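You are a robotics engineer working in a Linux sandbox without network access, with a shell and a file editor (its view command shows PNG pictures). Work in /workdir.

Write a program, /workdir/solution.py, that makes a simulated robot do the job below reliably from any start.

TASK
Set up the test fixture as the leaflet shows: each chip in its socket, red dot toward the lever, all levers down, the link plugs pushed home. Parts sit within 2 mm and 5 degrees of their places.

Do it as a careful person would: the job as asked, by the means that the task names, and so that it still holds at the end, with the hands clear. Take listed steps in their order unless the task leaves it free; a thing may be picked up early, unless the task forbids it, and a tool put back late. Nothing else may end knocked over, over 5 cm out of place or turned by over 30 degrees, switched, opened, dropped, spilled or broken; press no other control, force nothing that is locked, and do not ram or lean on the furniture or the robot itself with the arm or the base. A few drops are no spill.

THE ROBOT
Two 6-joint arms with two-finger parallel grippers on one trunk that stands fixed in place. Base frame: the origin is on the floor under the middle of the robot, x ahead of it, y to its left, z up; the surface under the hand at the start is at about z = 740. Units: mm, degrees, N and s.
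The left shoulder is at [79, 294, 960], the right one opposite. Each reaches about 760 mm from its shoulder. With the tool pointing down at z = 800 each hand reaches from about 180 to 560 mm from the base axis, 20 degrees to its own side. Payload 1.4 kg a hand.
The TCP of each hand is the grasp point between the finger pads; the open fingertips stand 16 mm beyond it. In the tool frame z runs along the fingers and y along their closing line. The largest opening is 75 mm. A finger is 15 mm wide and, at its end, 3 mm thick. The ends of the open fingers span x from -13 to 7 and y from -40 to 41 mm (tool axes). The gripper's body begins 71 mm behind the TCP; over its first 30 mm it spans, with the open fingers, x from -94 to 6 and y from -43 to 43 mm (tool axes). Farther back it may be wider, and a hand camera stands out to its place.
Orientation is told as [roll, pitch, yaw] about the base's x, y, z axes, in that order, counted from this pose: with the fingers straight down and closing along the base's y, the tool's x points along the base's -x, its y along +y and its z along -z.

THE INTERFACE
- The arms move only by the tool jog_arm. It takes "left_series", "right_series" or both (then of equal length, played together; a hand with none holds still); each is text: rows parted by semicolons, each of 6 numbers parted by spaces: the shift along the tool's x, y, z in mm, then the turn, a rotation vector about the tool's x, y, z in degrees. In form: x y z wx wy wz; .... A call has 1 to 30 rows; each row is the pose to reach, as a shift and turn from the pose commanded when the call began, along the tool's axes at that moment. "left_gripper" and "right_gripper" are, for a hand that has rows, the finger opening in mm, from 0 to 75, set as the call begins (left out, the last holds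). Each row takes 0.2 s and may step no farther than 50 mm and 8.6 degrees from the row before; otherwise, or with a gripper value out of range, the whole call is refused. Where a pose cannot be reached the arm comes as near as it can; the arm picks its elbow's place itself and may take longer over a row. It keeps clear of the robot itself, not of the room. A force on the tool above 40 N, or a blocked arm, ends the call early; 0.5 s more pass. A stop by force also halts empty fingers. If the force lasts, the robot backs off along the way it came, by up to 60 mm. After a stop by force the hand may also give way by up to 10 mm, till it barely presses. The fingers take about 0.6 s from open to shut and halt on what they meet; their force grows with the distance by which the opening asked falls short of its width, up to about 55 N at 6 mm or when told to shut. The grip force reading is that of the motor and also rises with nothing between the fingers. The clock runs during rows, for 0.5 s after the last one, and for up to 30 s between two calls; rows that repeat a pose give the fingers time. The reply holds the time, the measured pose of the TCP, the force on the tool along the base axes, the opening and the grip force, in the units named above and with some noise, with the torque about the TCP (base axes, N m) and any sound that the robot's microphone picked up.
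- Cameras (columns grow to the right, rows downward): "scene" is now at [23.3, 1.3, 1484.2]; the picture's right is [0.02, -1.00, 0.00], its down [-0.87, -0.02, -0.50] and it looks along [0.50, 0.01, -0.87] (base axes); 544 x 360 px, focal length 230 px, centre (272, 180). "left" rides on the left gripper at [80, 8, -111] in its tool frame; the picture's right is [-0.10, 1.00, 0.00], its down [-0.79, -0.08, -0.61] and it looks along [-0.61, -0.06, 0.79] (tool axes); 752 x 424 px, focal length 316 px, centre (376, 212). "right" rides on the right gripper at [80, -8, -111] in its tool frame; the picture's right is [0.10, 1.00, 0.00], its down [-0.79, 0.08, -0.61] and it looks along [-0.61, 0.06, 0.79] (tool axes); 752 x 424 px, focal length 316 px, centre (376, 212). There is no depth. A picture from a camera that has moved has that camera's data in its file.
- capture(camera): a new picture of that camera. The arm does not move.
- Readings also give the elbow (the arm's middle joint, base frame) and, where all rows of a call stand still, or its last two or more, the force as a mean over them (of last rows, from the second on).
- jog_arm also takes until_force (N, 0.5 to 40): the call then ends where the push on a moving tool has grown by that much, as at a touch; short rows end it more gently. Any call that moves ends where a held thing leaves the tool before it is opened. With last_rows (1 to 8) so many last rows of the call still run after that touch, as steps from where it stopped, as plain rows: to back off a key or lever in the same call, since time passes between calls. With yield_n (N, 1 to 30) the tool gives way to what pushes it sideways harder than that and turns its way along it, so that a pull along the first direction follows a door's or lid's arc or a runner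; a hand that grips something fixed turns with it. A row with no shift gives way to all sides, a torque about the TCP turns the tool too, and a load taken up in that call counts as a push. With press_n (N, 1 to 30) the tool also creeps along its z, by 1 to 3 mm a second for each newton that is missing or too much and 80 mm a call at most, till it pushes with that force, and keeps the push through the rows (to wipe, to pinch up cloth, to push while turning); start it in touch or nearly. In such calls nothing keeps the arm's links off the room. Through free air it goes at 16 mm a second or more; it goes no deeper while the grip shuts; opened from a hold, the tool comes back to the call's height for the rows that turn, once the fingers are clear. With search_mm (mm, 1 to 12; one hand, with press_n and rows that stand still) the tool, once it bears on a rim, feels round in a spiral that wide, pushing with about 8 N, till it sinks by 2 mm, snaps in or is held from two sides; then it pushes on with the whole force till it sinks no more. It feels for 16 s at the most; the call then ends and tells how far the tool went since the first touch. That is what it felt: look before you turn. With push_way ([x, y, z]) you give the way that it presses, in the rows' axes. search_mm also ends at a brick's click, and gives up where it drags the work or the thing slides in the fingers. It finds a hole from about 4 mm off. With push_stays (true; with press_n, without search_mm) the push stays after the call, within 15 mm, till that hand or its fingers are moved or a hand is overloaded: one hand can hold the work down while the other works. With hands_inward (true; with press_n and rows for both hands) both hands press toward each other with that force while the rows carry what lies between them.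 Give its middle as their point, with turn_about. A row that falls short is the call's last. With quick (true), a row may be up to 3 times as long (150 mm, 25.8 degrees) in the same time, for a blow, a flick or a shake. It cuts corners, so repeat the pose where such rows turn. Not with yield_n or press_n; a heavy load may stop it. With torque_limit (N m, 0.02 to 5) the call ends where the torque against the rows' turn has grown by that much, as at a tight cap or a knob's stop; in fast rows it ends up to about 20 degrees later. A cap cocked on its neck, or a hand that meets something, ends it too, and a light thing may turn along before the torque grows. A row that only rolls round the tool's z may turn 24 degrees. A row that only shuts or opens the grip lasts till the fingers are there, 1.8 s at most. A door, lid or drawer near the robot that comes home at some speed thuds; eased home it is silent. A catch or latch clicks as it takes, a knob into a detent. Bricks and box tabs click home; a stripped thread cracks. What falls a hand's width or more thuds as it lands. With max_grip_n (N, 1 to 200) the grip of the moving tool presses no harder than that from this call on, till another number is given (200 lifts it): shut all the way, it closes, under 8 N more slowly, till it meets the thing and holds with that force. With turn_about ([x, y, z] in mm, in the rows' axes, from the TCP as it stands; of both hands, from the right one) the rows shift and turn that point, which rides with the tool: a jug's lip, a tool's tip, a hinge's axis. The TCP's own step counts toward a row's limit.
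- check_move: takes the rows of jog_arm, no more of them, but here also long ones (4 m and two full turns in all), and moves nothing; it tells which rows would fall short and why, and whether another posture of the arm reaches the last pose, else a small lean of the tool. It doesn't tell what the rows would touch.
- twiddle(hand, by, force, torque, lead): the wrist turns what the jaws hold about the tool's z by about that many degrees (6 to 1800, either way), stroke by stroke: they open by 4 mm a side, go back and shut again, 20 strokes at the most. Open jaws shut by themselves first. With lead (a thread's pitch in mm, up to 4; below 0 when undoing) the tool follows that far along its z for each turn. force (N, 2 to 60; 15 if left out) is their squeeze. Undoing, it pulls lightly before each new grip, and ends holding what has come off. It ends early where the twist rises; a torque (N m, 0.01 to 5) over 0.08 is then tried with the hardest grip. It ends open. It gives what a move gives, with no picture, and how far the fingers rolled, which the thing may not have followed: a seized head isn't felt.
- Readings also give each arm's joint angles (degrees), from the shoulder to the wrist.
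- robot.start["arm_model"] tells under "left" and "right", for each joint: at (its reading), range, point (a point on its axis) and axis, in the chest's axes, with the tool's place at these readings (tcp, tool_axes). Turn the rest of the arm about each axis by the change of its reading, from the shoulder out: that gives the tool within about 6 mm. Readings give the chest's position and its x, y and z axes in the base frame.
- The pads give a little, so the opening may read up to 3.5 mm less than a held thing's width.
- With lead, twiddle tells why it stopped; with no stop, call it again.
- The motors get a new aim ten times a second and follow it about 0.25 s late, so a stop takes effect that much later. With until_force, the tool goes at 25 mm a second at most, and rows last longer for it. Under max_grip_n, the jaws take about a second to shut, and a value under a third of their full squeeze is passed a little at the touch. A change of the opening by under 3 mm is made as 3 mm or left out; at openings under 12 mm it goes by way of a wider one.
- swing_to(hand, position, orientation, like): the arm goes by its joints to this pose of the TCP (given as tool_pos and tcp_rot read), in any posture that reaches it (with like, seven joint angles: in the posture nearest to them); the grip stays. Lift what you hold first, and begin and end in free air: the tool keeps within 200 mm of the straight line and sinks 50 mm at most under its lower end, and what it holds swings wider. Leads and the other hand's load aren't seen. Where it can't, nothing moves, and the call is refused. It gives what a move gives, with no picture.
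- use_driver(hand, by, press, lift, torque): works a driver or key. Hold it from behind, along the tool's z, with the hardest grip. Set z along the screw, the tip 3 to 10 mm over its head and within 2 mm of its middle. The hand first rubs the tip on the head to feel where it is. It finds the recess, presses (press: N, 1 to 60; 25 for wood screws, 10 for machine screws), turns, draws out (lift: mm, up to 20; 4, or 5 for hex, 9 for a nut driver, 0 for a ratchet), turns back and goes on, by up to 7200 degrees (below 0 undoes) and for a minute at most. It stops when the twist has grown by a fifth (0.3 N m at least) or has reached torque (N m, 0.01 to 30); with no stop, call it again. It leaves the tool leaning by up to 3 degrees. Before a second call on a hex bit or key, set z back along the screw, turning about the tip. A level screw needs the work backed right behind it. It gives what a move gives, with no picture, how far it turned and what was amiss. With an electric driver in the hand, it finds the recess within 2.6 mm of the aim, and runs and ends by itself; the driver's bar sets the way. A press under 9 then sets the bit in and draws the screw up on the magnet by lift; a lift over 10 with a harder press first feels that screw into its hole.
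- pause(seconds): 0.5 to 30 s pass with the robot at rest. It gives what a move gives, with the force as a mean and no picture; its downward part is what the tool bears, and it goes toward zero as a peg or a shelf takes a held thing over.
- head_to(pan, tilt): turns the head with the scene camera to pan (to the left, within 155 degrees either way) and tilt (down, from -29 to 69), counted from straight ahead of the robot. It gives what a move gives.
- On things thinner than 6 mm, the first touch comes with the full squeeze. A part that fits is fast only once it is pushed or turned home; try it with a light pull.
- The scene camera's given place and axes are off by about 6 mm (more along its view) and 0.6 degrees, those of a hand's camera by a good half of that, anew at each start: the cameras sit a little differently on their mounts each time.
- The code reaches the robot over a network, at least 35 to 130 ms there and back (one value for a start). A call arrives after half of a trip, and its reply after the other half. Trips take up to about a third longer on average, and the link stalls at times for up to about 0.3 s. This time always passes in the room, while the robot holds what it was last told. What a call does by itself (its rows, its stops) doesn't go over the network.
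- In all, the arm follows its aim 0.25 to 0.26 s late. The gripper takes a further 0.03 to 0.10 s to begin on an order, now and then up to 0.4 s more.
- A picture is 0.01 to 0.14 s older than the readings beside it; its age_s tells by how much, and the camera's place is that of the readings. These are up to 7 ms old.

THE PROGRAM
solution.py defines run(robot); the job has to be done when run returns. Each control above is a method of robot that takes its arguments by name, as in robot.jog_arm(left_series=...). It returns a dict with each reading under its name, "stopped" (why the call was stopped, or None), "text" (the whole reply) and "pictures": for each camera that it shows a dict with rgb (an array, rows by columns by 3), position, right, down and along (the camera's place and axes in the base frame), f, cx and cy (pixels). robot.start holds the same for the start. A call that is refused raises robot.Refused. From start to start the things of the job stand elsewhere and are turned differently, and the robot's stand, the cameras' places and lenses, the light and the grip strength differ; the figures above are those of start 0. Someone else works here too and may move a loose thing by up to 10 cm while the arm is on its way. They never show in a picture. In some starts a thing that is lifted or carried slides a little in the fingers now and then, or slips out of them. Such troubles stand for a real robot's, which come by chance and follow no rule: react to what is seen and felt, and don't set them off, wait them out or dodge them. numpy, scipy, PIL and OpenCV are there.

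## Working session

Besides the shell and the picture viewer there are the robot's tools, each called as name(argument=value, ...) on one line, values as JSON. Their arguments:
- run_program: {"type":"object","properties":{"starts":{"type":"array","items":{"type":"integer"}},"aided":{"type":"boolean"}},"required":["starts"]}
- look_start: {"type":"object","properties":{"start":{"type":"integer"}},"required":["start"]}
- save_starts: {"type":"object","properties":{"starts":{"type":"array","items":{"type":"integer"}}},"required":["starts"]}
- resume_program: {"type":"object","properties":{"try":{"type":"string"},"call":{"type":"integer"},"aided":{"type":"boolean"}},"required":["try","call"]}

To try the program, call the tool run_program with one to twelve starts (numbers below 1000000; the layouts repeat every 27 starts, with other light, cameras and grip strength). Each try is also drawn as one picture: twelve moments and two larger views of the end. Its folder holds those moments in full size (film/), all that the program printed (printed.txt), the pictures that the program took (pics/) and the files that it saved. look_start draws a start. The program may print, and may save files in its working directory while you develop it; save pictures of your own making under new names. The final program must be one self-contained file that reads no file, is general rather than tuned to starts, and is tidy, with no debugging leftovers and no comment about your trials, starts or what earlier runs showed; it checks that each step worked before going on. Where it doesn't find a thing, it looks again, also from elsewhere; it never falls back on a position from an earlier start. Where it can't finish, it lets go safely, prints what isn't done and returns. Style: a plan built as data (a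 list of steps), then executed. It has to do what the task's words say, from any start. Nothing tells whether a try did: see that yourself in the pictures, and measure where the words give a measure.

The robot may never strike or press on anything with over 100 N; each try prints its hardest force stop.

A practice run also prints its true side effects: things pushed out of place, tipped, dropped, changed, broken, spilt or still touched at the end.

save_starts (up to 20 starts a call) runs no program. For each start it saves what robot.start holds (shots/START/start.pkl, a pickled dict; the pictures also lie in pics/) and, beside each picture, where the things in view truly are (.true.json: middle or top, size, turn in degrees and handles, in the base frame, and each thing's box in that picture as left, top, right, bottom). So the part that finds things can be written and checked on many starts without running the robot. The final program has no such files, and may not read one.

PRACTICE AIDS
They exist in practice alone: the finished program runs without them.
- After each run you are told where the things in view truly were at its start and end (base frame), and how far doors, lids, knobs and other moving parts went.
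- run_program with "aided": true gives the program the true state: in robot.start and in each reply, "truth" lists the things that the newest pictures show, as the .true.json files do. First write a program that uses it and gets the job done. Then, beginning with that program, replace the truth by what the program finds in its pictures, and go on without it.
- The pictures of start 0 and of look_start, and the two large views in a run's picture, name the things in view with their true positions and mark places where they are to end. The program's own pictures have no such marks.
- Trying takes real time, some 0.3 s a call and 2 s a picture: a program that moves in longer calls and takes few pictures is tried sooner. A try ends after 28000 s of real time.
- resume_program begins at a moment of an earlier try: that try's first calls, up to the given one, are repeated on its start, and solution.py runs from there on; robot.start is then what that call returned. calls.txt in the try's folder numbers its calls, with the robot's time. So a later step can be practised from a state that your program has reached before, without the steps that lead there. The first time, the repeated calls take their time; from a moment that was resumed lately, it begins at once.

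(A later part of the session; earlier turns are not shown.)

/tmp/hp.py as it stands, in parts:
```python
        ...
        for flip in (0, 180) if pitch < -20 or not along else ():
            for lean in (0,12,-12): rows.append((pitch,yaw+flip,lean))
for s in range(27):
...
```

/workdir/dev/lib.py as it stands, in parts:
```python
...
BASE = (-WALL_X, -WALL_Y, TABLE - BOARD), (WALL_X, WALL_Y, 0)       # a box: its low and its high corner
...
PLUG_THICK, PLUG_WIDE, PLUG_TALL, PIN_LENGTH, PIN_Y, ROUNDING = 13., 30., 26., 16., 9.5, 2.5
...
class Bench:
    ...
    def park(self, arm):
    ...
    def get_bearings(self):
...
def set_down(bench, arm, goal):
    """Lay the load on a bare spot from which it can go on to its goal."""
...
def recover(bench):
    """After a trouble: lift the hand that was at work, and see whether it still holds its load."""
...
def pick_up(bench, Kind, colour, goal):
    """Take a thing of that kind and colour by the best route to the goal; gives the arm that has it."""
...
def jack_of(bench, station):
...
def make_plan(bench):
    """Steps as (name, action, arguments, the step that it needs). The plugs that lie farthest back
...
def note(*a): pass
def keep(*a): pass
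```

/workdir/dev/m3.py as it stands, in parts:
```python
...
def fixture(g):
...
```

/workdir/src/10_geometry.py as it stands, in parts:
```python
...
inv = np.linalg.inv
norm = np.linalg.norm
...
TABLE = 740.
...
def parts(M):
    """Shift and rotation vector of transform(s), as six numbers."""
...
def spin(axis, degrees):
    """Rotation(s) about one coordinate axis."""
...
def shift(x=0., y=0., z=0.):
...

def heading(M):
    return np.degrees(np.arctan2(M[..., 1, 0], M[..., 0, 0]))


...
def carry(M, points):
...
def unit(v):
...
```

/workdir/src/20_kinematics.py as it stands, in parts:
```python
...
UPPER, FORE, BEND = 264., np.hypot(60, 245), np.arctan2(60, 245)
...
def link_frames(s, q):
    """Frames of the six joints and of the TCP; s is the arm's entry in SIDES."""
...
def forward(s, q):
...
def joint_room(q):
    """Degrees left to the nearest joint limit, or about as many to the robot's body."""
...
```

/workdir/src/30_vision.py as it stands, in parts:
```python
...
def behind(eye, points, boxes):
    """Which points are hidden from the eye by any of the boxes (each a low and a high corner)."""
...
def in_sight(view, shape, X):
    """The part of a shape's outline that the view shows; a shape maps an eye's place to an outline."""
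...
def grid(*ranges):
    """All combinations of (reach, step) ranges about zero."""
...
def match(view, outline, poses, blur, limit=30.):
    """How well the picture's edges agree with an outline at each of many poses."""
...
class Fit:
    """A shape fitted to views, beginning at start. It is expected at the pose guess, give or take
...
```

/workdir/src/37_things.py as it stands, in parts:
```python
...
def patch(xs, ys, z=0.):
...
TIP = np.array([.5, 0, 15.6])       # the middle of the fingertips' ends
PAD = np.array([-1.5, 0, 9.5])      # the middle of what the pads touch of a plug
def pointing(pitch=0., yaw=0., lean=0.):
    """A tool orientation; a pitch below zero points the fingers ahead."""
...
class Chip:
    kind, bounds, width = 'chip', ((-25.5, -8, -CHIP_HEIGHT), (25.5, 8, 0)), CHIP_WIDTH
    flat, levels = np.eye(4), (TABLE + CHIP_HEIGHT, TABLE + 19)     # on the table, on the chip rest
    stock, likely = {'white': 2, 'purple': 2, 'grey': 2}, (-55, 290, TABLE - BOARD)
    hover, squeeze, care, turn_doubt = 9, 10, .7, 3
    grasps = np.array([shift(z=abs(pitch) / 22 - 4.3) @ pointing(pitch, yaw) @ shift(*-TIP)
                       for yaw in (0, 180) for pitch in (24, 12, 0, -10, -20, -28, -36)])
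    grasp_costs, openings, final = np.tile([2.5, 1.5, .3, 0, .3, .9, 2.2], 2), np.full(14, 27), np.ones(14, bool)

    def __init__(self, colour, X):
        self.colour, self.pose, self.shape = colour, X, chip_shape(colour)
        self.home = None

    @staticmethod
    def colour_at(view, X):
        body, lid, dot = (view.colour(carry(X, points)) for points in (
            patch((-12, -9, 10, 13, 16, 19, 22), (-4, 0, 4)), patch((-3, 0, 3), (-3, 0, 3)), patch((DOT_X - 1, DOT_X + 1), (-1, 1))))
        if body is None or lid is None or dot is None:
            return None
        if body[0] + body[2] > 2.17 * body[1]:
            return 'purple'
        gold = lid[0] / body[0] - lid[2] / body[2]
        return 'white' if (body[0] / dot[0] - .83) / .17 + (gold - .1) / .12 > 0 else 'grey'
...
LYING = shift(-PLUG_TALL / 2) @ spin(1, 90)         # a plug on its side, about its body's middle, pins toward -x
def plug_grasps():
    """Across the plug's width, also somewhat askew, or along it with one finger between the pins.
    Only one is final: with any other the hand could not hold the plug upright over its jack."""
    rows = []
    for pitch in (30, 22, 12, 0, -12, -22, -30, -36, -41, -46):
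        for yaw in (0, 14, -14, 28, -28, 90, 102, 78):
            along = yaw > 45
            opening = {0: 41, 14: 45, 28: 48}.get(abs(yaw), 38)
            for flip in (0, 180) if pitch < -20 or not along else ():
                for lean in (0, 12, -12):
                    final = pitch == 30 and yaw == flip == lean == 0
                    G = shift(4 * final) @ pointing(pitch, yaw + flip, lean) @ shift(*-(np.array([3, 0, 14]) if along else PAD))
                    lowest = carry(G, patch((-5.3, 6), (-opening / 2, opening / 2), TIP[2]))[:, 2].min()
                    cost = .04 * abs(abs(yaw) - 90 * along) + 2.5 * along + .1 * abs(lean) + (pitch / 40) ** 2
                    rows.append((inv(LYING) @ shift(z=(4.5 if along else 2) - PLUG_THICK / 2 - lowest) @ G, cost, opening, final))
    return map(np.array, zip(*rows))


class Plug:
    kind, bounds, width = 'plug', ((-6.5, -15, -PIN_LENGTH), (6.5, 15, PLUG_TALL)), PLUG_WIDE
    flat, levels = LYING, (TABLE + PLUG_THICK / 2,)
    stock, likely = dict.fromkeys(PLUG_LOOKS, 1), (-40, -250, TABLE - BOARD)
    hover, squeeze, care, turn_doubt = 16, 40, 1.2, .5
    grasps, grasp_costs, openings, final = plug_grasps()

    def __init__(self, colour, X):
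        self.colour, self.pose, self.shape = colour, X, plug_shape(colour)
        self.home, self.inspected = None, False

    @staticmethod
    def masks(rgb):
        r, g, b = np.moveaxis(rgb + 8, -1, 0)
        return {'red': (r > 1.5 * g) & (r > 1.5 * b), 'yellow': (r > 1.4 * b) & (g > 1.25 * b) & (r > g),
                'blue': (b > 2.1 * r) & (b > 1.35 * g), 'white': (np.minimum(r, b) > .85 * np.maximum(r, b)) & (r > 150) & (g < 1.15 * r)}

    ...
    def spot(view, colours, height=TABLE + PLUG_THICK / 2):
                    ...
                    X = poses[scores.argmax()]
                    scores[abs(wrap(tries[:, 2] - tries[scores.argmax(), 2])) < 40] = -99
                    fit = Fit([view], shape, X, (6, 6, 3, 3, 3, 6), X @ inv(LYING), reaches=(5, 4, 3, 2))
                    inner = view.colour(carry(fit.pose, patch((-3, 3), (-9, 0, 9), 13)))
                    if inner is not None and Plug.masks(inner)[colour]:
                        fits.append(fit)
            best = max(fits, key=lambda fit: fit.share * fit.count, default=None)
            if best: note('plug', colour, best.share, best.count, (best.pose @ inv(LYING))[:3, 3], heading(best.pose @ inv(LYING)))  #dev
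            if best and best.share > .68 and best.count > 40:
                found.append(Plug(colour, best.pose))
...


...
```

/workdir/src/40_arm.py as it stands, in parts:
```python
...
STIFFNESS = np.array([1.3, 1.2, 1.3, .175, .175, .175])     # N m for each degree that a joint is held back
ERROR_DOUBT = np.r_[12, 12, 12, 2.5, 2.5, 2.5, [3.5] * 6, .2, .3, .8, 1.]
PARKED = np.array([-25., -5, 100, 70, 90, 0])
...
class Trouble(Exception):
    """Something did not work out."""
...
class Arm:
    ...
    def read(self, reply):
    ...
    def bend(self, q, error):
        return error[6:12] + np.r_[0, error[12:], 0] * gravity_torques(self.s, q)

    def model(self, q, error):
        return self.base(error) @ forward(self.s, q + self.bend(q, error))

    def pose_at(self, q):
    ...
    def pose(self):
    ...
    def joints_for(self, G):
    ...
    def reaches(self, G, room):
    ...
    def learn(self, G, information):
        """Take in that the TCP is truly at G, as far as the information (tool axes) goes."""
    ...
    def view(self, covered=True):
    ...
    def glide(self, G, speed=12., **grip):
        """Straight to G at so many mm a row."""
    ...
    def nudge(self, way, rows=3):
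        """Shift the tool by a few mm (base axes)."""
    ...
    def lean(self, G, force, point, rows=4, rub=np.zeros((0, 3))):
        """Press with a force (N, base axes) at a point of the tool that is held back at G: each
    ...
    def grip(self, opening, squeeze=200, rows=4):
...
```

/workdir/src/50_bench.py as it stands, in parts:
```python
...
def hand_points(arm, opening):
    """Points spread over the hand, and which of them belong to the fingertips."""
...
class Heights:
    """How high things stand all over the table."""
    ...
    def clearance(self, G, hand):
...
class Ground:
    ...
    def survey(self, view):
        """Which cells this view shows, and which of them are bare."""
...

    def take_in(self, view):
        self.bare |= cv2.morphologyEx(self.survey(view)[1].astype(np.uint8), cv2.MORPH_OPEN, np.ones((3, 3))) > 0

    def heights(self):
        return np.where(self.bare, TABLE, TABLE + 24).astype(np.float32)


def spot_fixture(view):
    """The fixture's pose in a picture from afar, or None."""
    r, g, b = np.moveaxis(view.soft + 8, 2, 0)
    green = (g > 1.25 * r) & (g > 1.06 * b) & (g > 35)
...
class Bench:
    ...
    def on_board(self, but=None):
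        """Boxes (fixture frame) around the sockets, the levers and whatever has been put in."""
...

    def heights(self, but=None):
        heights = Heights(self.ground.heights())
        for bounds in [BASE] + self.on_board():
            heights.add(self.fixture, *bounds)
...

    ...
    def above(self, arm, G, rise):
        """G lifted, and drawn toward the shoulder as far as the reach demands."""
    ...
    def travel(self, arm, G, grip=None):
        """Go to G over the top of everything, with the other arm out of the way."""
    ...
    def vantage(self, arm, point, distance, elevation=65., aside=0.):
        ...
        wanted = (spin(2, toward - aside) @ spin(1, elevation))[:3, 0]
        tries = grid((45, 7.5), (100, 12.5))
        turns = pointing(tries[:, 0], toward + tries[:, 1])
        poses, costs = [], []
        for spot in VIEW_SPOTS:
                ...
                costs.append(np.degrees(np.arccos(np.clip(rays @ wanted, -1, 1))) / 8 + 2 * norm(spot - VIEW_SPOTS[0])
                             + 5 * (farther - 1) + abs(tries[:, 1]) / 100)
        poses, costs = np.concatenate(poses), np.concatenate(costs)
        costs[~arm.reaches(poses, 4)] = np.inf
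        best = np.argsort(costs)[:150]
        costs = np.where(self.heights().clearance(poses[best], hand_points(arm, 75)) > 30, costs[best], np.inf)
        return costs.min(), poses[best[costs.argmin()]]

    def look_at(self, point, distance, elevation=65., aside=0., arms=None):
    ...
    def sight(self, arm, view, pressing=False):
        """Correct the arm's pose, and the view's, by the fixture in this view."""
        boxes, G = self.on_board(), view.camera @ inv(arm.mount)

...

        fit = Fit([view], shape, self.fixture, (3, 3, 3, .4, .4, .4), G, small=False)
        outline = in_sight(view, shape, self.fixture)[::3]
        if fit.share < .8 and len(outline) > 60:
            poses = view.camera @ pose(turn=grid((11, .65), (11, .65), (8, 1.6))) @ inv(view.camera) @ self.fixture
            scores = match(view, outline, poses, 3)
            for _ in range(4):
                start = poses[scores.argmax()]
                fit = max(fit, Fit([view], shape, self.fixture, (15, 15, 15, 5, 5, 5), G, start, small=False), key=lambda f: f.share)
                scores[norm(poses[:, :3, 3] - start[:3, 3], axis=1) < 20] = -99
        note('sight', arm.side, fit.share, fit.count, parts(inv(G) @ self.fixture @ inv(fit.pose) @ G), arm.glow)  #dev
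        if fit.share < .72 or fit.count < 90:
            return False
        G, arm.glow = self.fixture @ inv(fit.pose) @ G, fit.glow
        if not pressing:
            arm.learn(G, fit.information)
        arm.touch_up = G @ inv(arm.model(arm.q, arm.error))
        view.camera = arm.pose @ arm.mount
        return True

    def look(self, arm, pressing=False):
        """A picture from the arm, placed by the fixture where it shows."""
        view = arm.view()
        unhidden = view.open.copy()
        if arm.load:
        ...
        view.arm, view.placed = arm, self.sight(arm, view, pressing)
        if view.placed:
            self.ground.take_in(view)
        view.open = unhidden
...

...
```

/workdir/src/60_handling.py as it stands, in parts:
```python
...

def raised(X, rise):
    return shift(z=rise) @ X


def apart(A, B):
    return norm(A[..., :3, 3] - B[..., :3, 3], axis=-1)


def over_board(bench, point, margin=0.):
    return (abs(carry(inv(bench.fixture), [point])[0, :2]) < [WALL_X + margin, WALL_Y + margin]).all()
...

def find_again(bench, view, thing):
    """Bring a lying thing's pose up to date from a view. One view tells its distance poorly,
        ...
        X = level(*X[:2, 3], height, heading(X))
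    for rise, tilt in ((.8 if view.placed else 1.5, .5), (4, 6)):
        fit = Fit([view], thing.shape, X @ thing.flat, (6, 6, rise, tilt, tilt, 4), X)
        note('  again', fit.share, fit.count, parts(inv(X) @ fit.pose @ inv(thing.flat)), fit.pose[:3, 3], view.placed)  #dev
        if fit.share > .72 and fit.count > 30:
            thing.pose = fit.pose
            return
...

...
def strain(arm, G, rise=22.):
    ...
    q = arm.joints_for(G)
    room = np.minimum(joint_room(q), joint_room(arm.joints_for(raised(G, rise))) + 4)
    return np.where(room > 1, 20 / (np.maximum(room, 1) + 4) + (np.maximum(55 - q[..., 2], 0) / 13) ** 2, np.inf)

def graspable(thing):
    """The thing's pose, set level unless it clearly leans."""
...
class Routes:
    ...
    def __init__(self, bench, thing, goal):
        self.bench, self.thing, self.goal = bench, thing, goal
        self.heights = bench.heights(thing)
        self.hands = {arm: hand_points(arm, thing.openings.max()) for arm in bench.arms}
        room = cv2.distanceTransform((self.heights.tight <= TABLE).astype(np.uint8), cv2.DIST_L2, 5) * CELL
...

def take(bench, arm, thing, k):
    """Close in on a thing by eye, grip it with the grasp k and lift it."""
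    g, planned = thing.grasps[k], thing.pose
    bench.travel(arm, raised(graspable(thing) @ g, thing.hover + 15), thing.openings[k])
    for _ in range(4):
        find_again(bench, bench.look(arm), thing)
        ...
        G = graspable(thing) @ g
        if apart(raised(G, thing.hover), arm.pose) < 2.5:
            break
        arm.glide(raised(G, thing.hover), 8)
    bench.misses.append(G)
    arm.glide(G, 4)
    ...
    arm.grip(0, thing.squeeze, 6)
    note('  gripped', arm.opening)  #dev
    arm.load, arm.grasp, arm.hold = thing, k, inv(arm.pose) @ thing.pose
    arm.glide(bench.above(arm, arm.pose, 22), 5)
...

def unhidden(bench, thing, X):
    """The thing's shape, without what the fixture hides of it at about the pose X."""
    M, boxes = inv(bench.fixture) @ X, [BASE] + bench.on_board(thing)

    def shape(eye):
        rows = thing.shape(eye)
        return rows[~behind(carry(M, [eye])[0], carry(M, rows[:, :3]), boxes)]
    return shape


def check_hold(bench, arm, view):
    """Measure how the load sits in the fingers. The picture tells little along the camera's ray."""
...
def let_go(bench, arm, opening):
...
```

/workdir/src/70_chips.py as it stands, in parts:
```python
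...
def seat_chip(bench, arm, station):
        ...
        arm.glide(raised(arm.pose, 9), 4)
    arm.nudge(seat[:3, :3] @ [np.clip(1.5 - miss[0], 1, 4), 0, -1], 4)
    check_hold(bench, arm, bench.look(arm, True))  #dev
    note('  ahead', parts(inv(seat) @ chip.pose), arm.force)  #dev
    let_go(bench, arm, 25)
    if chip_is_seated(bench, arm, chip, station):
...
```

```bash
cd /workdir && cp -r src /tmp/src_ctx7 && python3 - <<'E'
def sub(p,a,b,n=1):
    s=open(p).read(); assert s.count(a)>=1,(p,a); assert n==0 or s.count(a)==n,(p,a,s.count(a)); open(p,'w').write(s.replace(a,b))
A='src/40_arm.py'
sub(A,"ERROR_DOUBT = np.r_[12, 12, 12, 2.5, 2.5, 2.5, [3.5] * 6, .2, .3, .8, 1.]",
 "ERROR_DOUBT = np.r_[[12] * 3, [2.5] * 3, [3.5] * 6, .2, .3, .8, 1, 5]     # of the base, the joints, their sag, the reach")
sub(A,"error[12:], 0]","error[12:16], 0]")
sub(A,'''    def model(self, q, error):
        return self.base(error) @ forward(self.s, q + self.bend(q, error))
''','''    def stretch(self, q, error):
        """The TCP's pose if the arm were long enough, by how much it is too short for that, and in which direction."""
        frames, base = link_frames(self.s, q + self.bend(q, error)), self.base(error)
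        way = (base @ frames[3] - frames[1])[..., :3, 3]
        return base @ frames[-1], norm(way, axis=-1) - UPPER - FORE + error[16], unit(way)

    def model(self, q, error):
        G, short, way = self.stretch(q, error)
        G[..., :3, 3] -= np.logaddexp(0, short)[..., None] * way
        return G
''')
B='src/50_bench.py'
sub(B,'''    def take_in(self, view):
        self.bare |= cv2.morphologyEx(self.survey(view)[1].astype(np.uint8), cv2.MORPH_OPEN, np.ones((3, 3))) > 0

    def heights(self):
        return np.where(self.bare, TABLE, TABLE + 24).astype(np.float32)
''','''    def take_in(self, view):
        sure = cv2.erode(self.survey(view)[1].astype(np.uint8), np.ones((3, 3) if view.placed else (11, 11)))
        self.bare |= cv2.dilate(sure, np.ones((3, 3))) > 0

    def heights(self, fixture, clutter):
        """Whatever is not bare stands as high as clutter; wide parts behind the fixture rise like the leaflet."""
        wide = cv2.morphologyEx((~self.bare).astype(np.uint8), cv2.MORPH_OPEN, np.ones((31, 31))) > 0
        back = (self.places - fixture[:3, 3]) @ fixture[:3, 0]
        return (TABLE + np.where(wide, np.clip(1.4 * (back - 125), clutter, 270), clutter * ~self.bare)).astype(np.float32)
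''')
sub(B,'''    def heights(self, but=None):
        heights = Heights(self.ground.heights())
''','''    def heights(self, but=None, clutter=24):
        heights = Heights(self.ground.heights(self.fixture, clutter))
''')
sub(B,'''        tries = grid((45, 7.5), (100, 12.5))
        turns = pointing(tries[:, 0], toward + tries[:, 1])
''','''        tries = grid((45, 7.5), (100, 12.5), (44, 22))
        turns = pointing(tries[:, 0], toward + tries[:, 1], tries[:, 2])
''')
sub(B,'''+ 5 * (farther - 1) + abs(tries[:, 1]) / 100)
        poses, costs = np.concatenate(poses), np.concatenate(costs)
        costs[~arm.reaches(poses, 4)] = np.inf
        best = np.argsort(costs)[:150]
        costs = np.where(self.heights().clearance(poses[best], hand_points(arm, 75)) > 30, costs[best], np.inf)
        return costs.min(), poses[best[costs.argmin()]]
''','''+ 5 * (farther - 1) + abs(tries) @ [0, .01, .025])
        poses, costs = np.concatenate(poses), np.concatenate(costs)
        heights, hand = self.heights(), hand_points(arm, 75)
        for some in np.array_split(np.argsort(costs), 40):
            some = some[arm.reaches(poses[some], 4)]
            some = some[heights.clearance(poses[some], hand) > 30]
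            if len(some):
                return costs[some[0]], poses[some[0]]
        return np.inf, None
''')
sub(B,'''        outline = in_sight(view, shape, self.fixture)[::3]
        if fit.share < .8 and len(outline) > 60:
            poses = view.camera @ pose(turn=grid((11, .65), (11, .65), (8, 1.6))) @ inv(view.camera) @ self.fixture
            scores = match(view, outline, poses, 3)
            for _ in range(4):
                start = poses[scores.argmax()]
                fit = max(fit, Fit([view], shape, self.fixture, (15, 15, 15, 5, 5, 5), G, start, small=False), key=lambda f: f.share)
                scores[norm(poses[:, :3, 3] - start[:3, 3], axis=1) < 20] = -99
        note('sight', arm.side, fit.share, fit.count, parts(inv(G) @ self.fixture @ inv(fit.pose) @ G), arm.glow)  #dev
        if fit.share < .72 or fit.count < 90:
            return False
        G, arm.glow = self.fixture @ inv(fit.pose) @ G, fit.glow
        if not pressing:
            arm.learn(G, fit.information)
        arm.touch_up = G @ inv(arm.model(arm.q, arm.error))
        view.camera = arm.pose @ arm.mount
        return True
''','''        outline = in_sight(view, shape, self.fixture)
        if fit.share < .8 and len(outline) > 45:
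            if len(outline) > 180:
                poses = view.camera @ pose(turn=grid((11, .65), (11, .65), (8, 1.6))) @ inv(view.camera) @ self.fixture
                scores, doubt = match(view, outline[::3], poses, 3), (15, 15, 15, 5, 5, 5)
            else:
                poses = pose(grid((14, 2), (14, 2), (10, 2))) @ self.fixture
                scores, doubt = match(view, outline[::2], poses, 2), (6, 6, 6, .6, .6, .6)
            for _ in range(4):
                start = poses[scores.argmax()]
                fit = max(fit, Fit([view], shape, self.fixture, doubt, G, start, small=False), key=lambda f: f.share * f.count)
                scores[apart(poses, start) < 1.2 * doubt[0]] = -99
        note('sight', arm.side, fit.share, fit.count, parts(inv(G) @ self.fixture @ inv(fit.pose) @ G), arm.glow)  #dev
        placed = fit.share > .72 and fit.count > 90
        if placed or fit.share > .8 and fit.count > 40:
            G, arm.glow = self.fixture @ inv(fit.pose) @ G, fit.glow if placed else arm.glow
            if not pressing:
                arm.learn(G, fit.information)
            arm.touch_up = G @ inv(arm.model(arm.q, arm.error))
            view.camera = arm.pose @ arm.mount
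        return placed
''')
sub(B,'''        """Correct the arm's pose, and the view's, by the fixture in this view."""''','''        """Correct the arm's pose, and the view's, by the fixture in this view; tells whether much of it shows."""''')
sub(B,'''        if view.placed:
            self.ground.take_in(view)''','''        if view.placed or len(arm.sightings) > 3:
            self.ground.take_in(view)''')
H='src/60_handling.py'
sub(H,'''def raised(X, rise):
    return shift(z=rise) @ X


def apart(A, B):
    return norm(A[..., :3, 3] - B[..., :3, 3], axis=-1)


''','')
sub('src/10_geometry.py','''def heading(M):''','''def raised(X, rise):
    return shift(z=rise) @ X


def apart(A, B):
    return norm(A[..., :3, 3] - B[..., :3, 3], axis=-1)


def heading(M):''')
un='''def unhidden(bench, thing, X):
    """The thing's shape, without what the fixture hides of it at about the pose X."""
    M, boxes = inv(bench.fixture) @ X, [BASE] + bench.on_board(thing)

    def shape(eye):
        rows = thing.shape(eye)
        return rows[~behind(carry(M, [eye])[0], carry(M, rows[:, :3]), boxes)]
    return shape


'''
sub(H,un,'')
sub(H,'def find_again(',un+'def find_again(')
sub(H,'''    for rise, tilt in ((.8 if view.placed else 1.5, .5), (4, 6)):
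        fit = Fit([view], thing.shape, X @ thing.flat, (6, 6, rise, tilt, tilt, 4), X)
        note('  again', fit.share, fit.count, parts(inv(X) @ fit.pose @ inv(thing.flat)), fit.pose[:3, 3], view.placed)  #dev
        if fit.share > .72 and fit.count > 30:
''','''    guess = X @ thing.flat
    shape, poses = unhidden(bench, thing, guess), pose(grid((14, 1), (14, 1), (0, 1))) @ guess
    outline = in_sight(view, shape, guess)
    best = poses[match(view, outline, poses, 1.5).argmax()] if len(outline) else guess
    for start, rise, tilt in ((guess, .8, .5), (best, .8, .5), (guess, 4, 6)):
        fit = Fit([view], shape, guess, (6, 6, max(rise, 2 * (not view.placed)), tilt, tilt, 4), X, start)
        note('  again', fit.share, fit.count, parts(inv(X) @ fit.pose @ inv(thing.flat)), fit.pose[:3, 3], view.placed)  #dev
        if fit.convinces(.72, 30):
''')
sub('src/30_vision.py','''    @staticmethod
    def misses(''','''    def convinces(self, share, count):
        """Whether that share and number of rows agree, or a greater share of somewhat fewer."""
        return self.share > share and self.count > count or self.share > (1 + share) / 2 and self.count > .65 * count

    @staticmethod
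    def misses(''')
sub(H,'''    room = np.minimum(joint_room(q), joint_room(arm.joints_for(raised(G, rise))) + 4)
''','''    room = np.min([joint_room(q), joint_room(arm.joints_for(raised(G, rise))) + 4, 2 - 2 * arm.stretch(q, arm.error)[1]], 0)
''')
sub(H,"self.heights = bench.heights(thing)\n","self.heights = bench.heights(thing, thing.clutter)\n")
sub(H,'''def take(bench, arm, thing, k):
    """Close in on a thing by eye, grip it with the grasp k and lift it."""
    g, planned = thing.grasps[k], thing.pose
    bench.travel(arm, raised(graspable(thing) @ g, thing.hover + 15), thing.openings[k])
''','''def lowest_view(bench, arm, thing, G):
    """From how far over the grasp G the hand's camera still sees a thing past the fixture."""
    for rise in range(thing.hover, 82, 8):
        eye = (inv(thing.pose) @ bench.above(arm, G, rise) @ arm.mount)[:3, 3]
        if len(unhidden(bench, thing, thing.pose)(eye)) > .8 * len(thing.shape(eye)):
            return rise
    return 80


def take(bench, arm, thing, k):
    """Close in on a thing by eye, grip it with the grasp k and lift it."""
    g, planned = thing.grasps[k], thing.pose
    rise = lowest_view(bench, arm, thing, graspable(thing) @ g)
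    opening = min(thing.openings[k], thing.widest_on_board if over_board(bench, planned[:3, 3]) else 75)
    bench.travel(arm, bench.above(arm, graspable(thing) @ g, max(rise, thing.hover + 15)), opening)
''')
sub(H,'''        if apart(raised(G, thing.hover), arm.pose) < 2.5:
            break
        arm.glide(raised(G, thing.hover), 8)
''','''        if apart(bench.above(arm, G, rise), arm.pose) < 2.5:
            break
        arm.glide(bench.above(arm, G, rise), 8)
''')
sub(H,'''    note('  gripped', arm.opening)  #dev
''','''    note('  gripped', arm.opening, rise)  #dev
    if arm.opening > thing.widest_grip:
        arm.grip(opening + 3)
        raise Trouble(f'the fingers have met something beside the {thing.colour} {thing.kind}')
''')
T='src/37_things.py'
sub(T,"    hover, squeeze, care, turn_doubt = 9, 10, .7, 3\n","    hover, squeeze, care, turn_doubt = 9, 10, .7, 3\n    clutter, widest_grip, widest_on_board = 9, 19.5, 20.5       # wider fingers would straddle a socket\n")
sub(T,"    hover, squeeze, care, turn_doubt = 16, 40, 1.2, .5\n","    hover, squeeze, care, turn_doubt = 16, 40, 1.2, .5\n    clutter, widest_grip, widest_on_board = 24, 45, 75\n")
sub(T,"(g > 1.25 * b) & (r > g),","(g > 1.25 * b) & (r > g) & (r < 1.45 * g),")
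sub(T,"if best and best.share > .68 and best.count > 40:","if best and best.convinces(.68, 40):")
sub(T,'''    """Across the plug's width, also somewhat askew, or along it with one finger between the pins.
    Only one is final: with any other the hand could not hold the plug upright over its jack."""''',
'''    """Across the plug's width, also askew or, to gain reach, scantily; or along it with one finger between
    the pins. Only one is final: with any other the hand could not hold the plug upright over its jack."""''')
sub(T,'''                for lean in (0, 12, -12):
                    final = pitch == 30 and yaw == flip == lean == 0
                    G = shift(4 * final) @ pointing(pitch, yaw + flip, lean) @ shift(*-(np.array([3, 0, 14]) if along else PAD))
                    lowest = carry(G, patch((-5.3, 6), (-opening / 2, opening / 2), TIP[2]))[:, 2].min()
                    cost = .04 * abs(abs(yaw) - 90 * along) + 2.5 * along + .1 * abs(lean) + (pitch / 40) ** 2
                    rows.append((inv(LYING) @ shift(z=(4.5 if along else 2) - PLUG_THICK / 2 - lowest) @ G, cost, opening, final))
''','''                for lean, scant in ((0, 0), (12, 0), (-12, 0)) + ((0, 1), (8, 1), (-8, 1)) * (pitch < -20 and not along):
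                    final = pitch == 30 and yaw == flip == lean == 0
                    G = (spin(2, yaw + flip) @ shift(4 * final - 6 * scant) @ pointing(pitch, 0, lean)
                         @ shift(*-(np.array([3, 0, 14]) if along else PAD)))
                    lowest = carry(G, patch((-5.3, 6), (-opening / 2, opening / 2), TIP[2]))[:, 2].min()
                    cost = .04 * abs(abs(yaw) - 90 * along) + 2.5 * (along + scant) + .1 * abs(lean) + (pitch / 40) ** 2
                    rows.append((inv(LYING) @ raised(G, 2 + 2.5 * (along + scant) - PLUG_THICK / 2 - lowest), cost, opening, final))
''')
C='src/70_chips.py'
sub(C,'''    arm.nudge(seat[:3, :3] @ [np.clip(1.5 - miss[0], 1, 4), 0, -1], 4)
''','''    arm.lean(arm.pose, seat[:3, :3] @ [2, 0, -1.5], TIP)
''')
sub(C,'''    let_go(bench, arm, 25)''','''    arm.lean(arm.pose, np.array([0, 0, -.5]), TIP, 2)
    let_go(bench, arm, 25)''')
E
python3 build.py && python3 - <<'E'
import re
s=open('/tmp/hp.py').read()
s=s.replace("for lean in (0,12,-12): rows.append((pitch,yaw+flip,lean))","for lean, scant in ((0, 0), (12, 0), (-12, 0)) + ((0, 1), (8, 1), (-8, 1)) * (pitch < -20 and not along): rows.append((pitch,yaw+flip,lean,scant))")
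open('/tmp/hp.py','w').write(s)
E
python3 /tmp/hp.py
```

```text
built 1840 lines
1 red [114.  11.] -130 8.9 l (-36, 102, -12, 0) st0.9 g5.0 tips4 rest3 J4 48 | 11.2 l (-36, 90, -12, 0) st3.7 g4.5 tips2 rest3 J4 34 |
15 blue [ 223. -312.] -100 9.6 r (-46, 102, -12, 0) st4.1 g5.5 tips4 rest7 J4 33 | 9.8 r (-46, 78, 12, 0) st4.3 g5.5 tips4 rest4 J4 32 |
16 white [-185. -305.] -139 5.0 r (-30, 102, 0, 0) st1.5 g3.5 tips-0 rest21 J4 153 | 5.5 r (-36, 102, 0, 0) st1.7 g3.8 tips4 rest19 J4 158 |
18 yellow [116. -44.] -126 18.5 r (-36, 152, 12, 0) st2.2 g3.1 tips1 rest-0 J4 40 | 21.4 l (-36, 102, -12, 0) st6.8 g5.0 tips4 rest1 J4 26 |
22 blue [153.  71.] 172 11.4 l (-41, 152, 8, 1) st5.9 g5.5 tips4 rest6 J4 28 | 33.6 r (-46, 258, -12, 0) st7.5 g5.5 tips4 rest-3 J4 25 |
24 white [136. -84.] -104 6.3 l (-36, 102, -12, 0) st1.3 g5.0 tips4 rest5 J4 45 | 6.4 l (-36, 90, -12, 0) st1.9 g4.5 tips4 rest5 J4 41 |
25 yellow [  68. -282.] 86 47.8 l (-30, 258, -12, 0) st1.2 g4.7 tips-12 rest5 J4 46 | 52.1 l (-36, 258, -12, 0) st0.5 g5.0 tips-12 rest3 J4 58 |
26 yellow [143. -16.] -128 5.3 r (-41, 180, -8, 1) st0.9 g4.4 tips4 rest4 J4 48 | 5.6 r (-36, 180, -12, 0) st3.6 g2.0 tips1 rest7 J4 34 |
```

```bash
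cd /workdir && cat > exp/h1.py <<'E'
def run(robot):
    b = Bench(robot); b.get_bearings(); keep('fixture', b.fixture)
    steps = [s for s in make_plan(b) if 'plug' in s[0]]
    for name, _, (k, c), _ in steps[:2]:
        note('STEP', name)
        for attempt in range(4):
            try:
                arm = next((arm for arm in b.arms if arm.load), None) or pick_up(b, Plug, c, jack_of(b, k))
                set_down(b, arm, jack_of(b, k)); print(c, 'staged', attempt); break
            except Missing as t:
                print(c, t); break
            except Trouble as t:
                note('TROUBLE', t); print(c, t); recover(b)
    for arm in b.arms: b.park(arm)
E
python3 build.py exp/h1.py
```

```text
built 1854 lines
```

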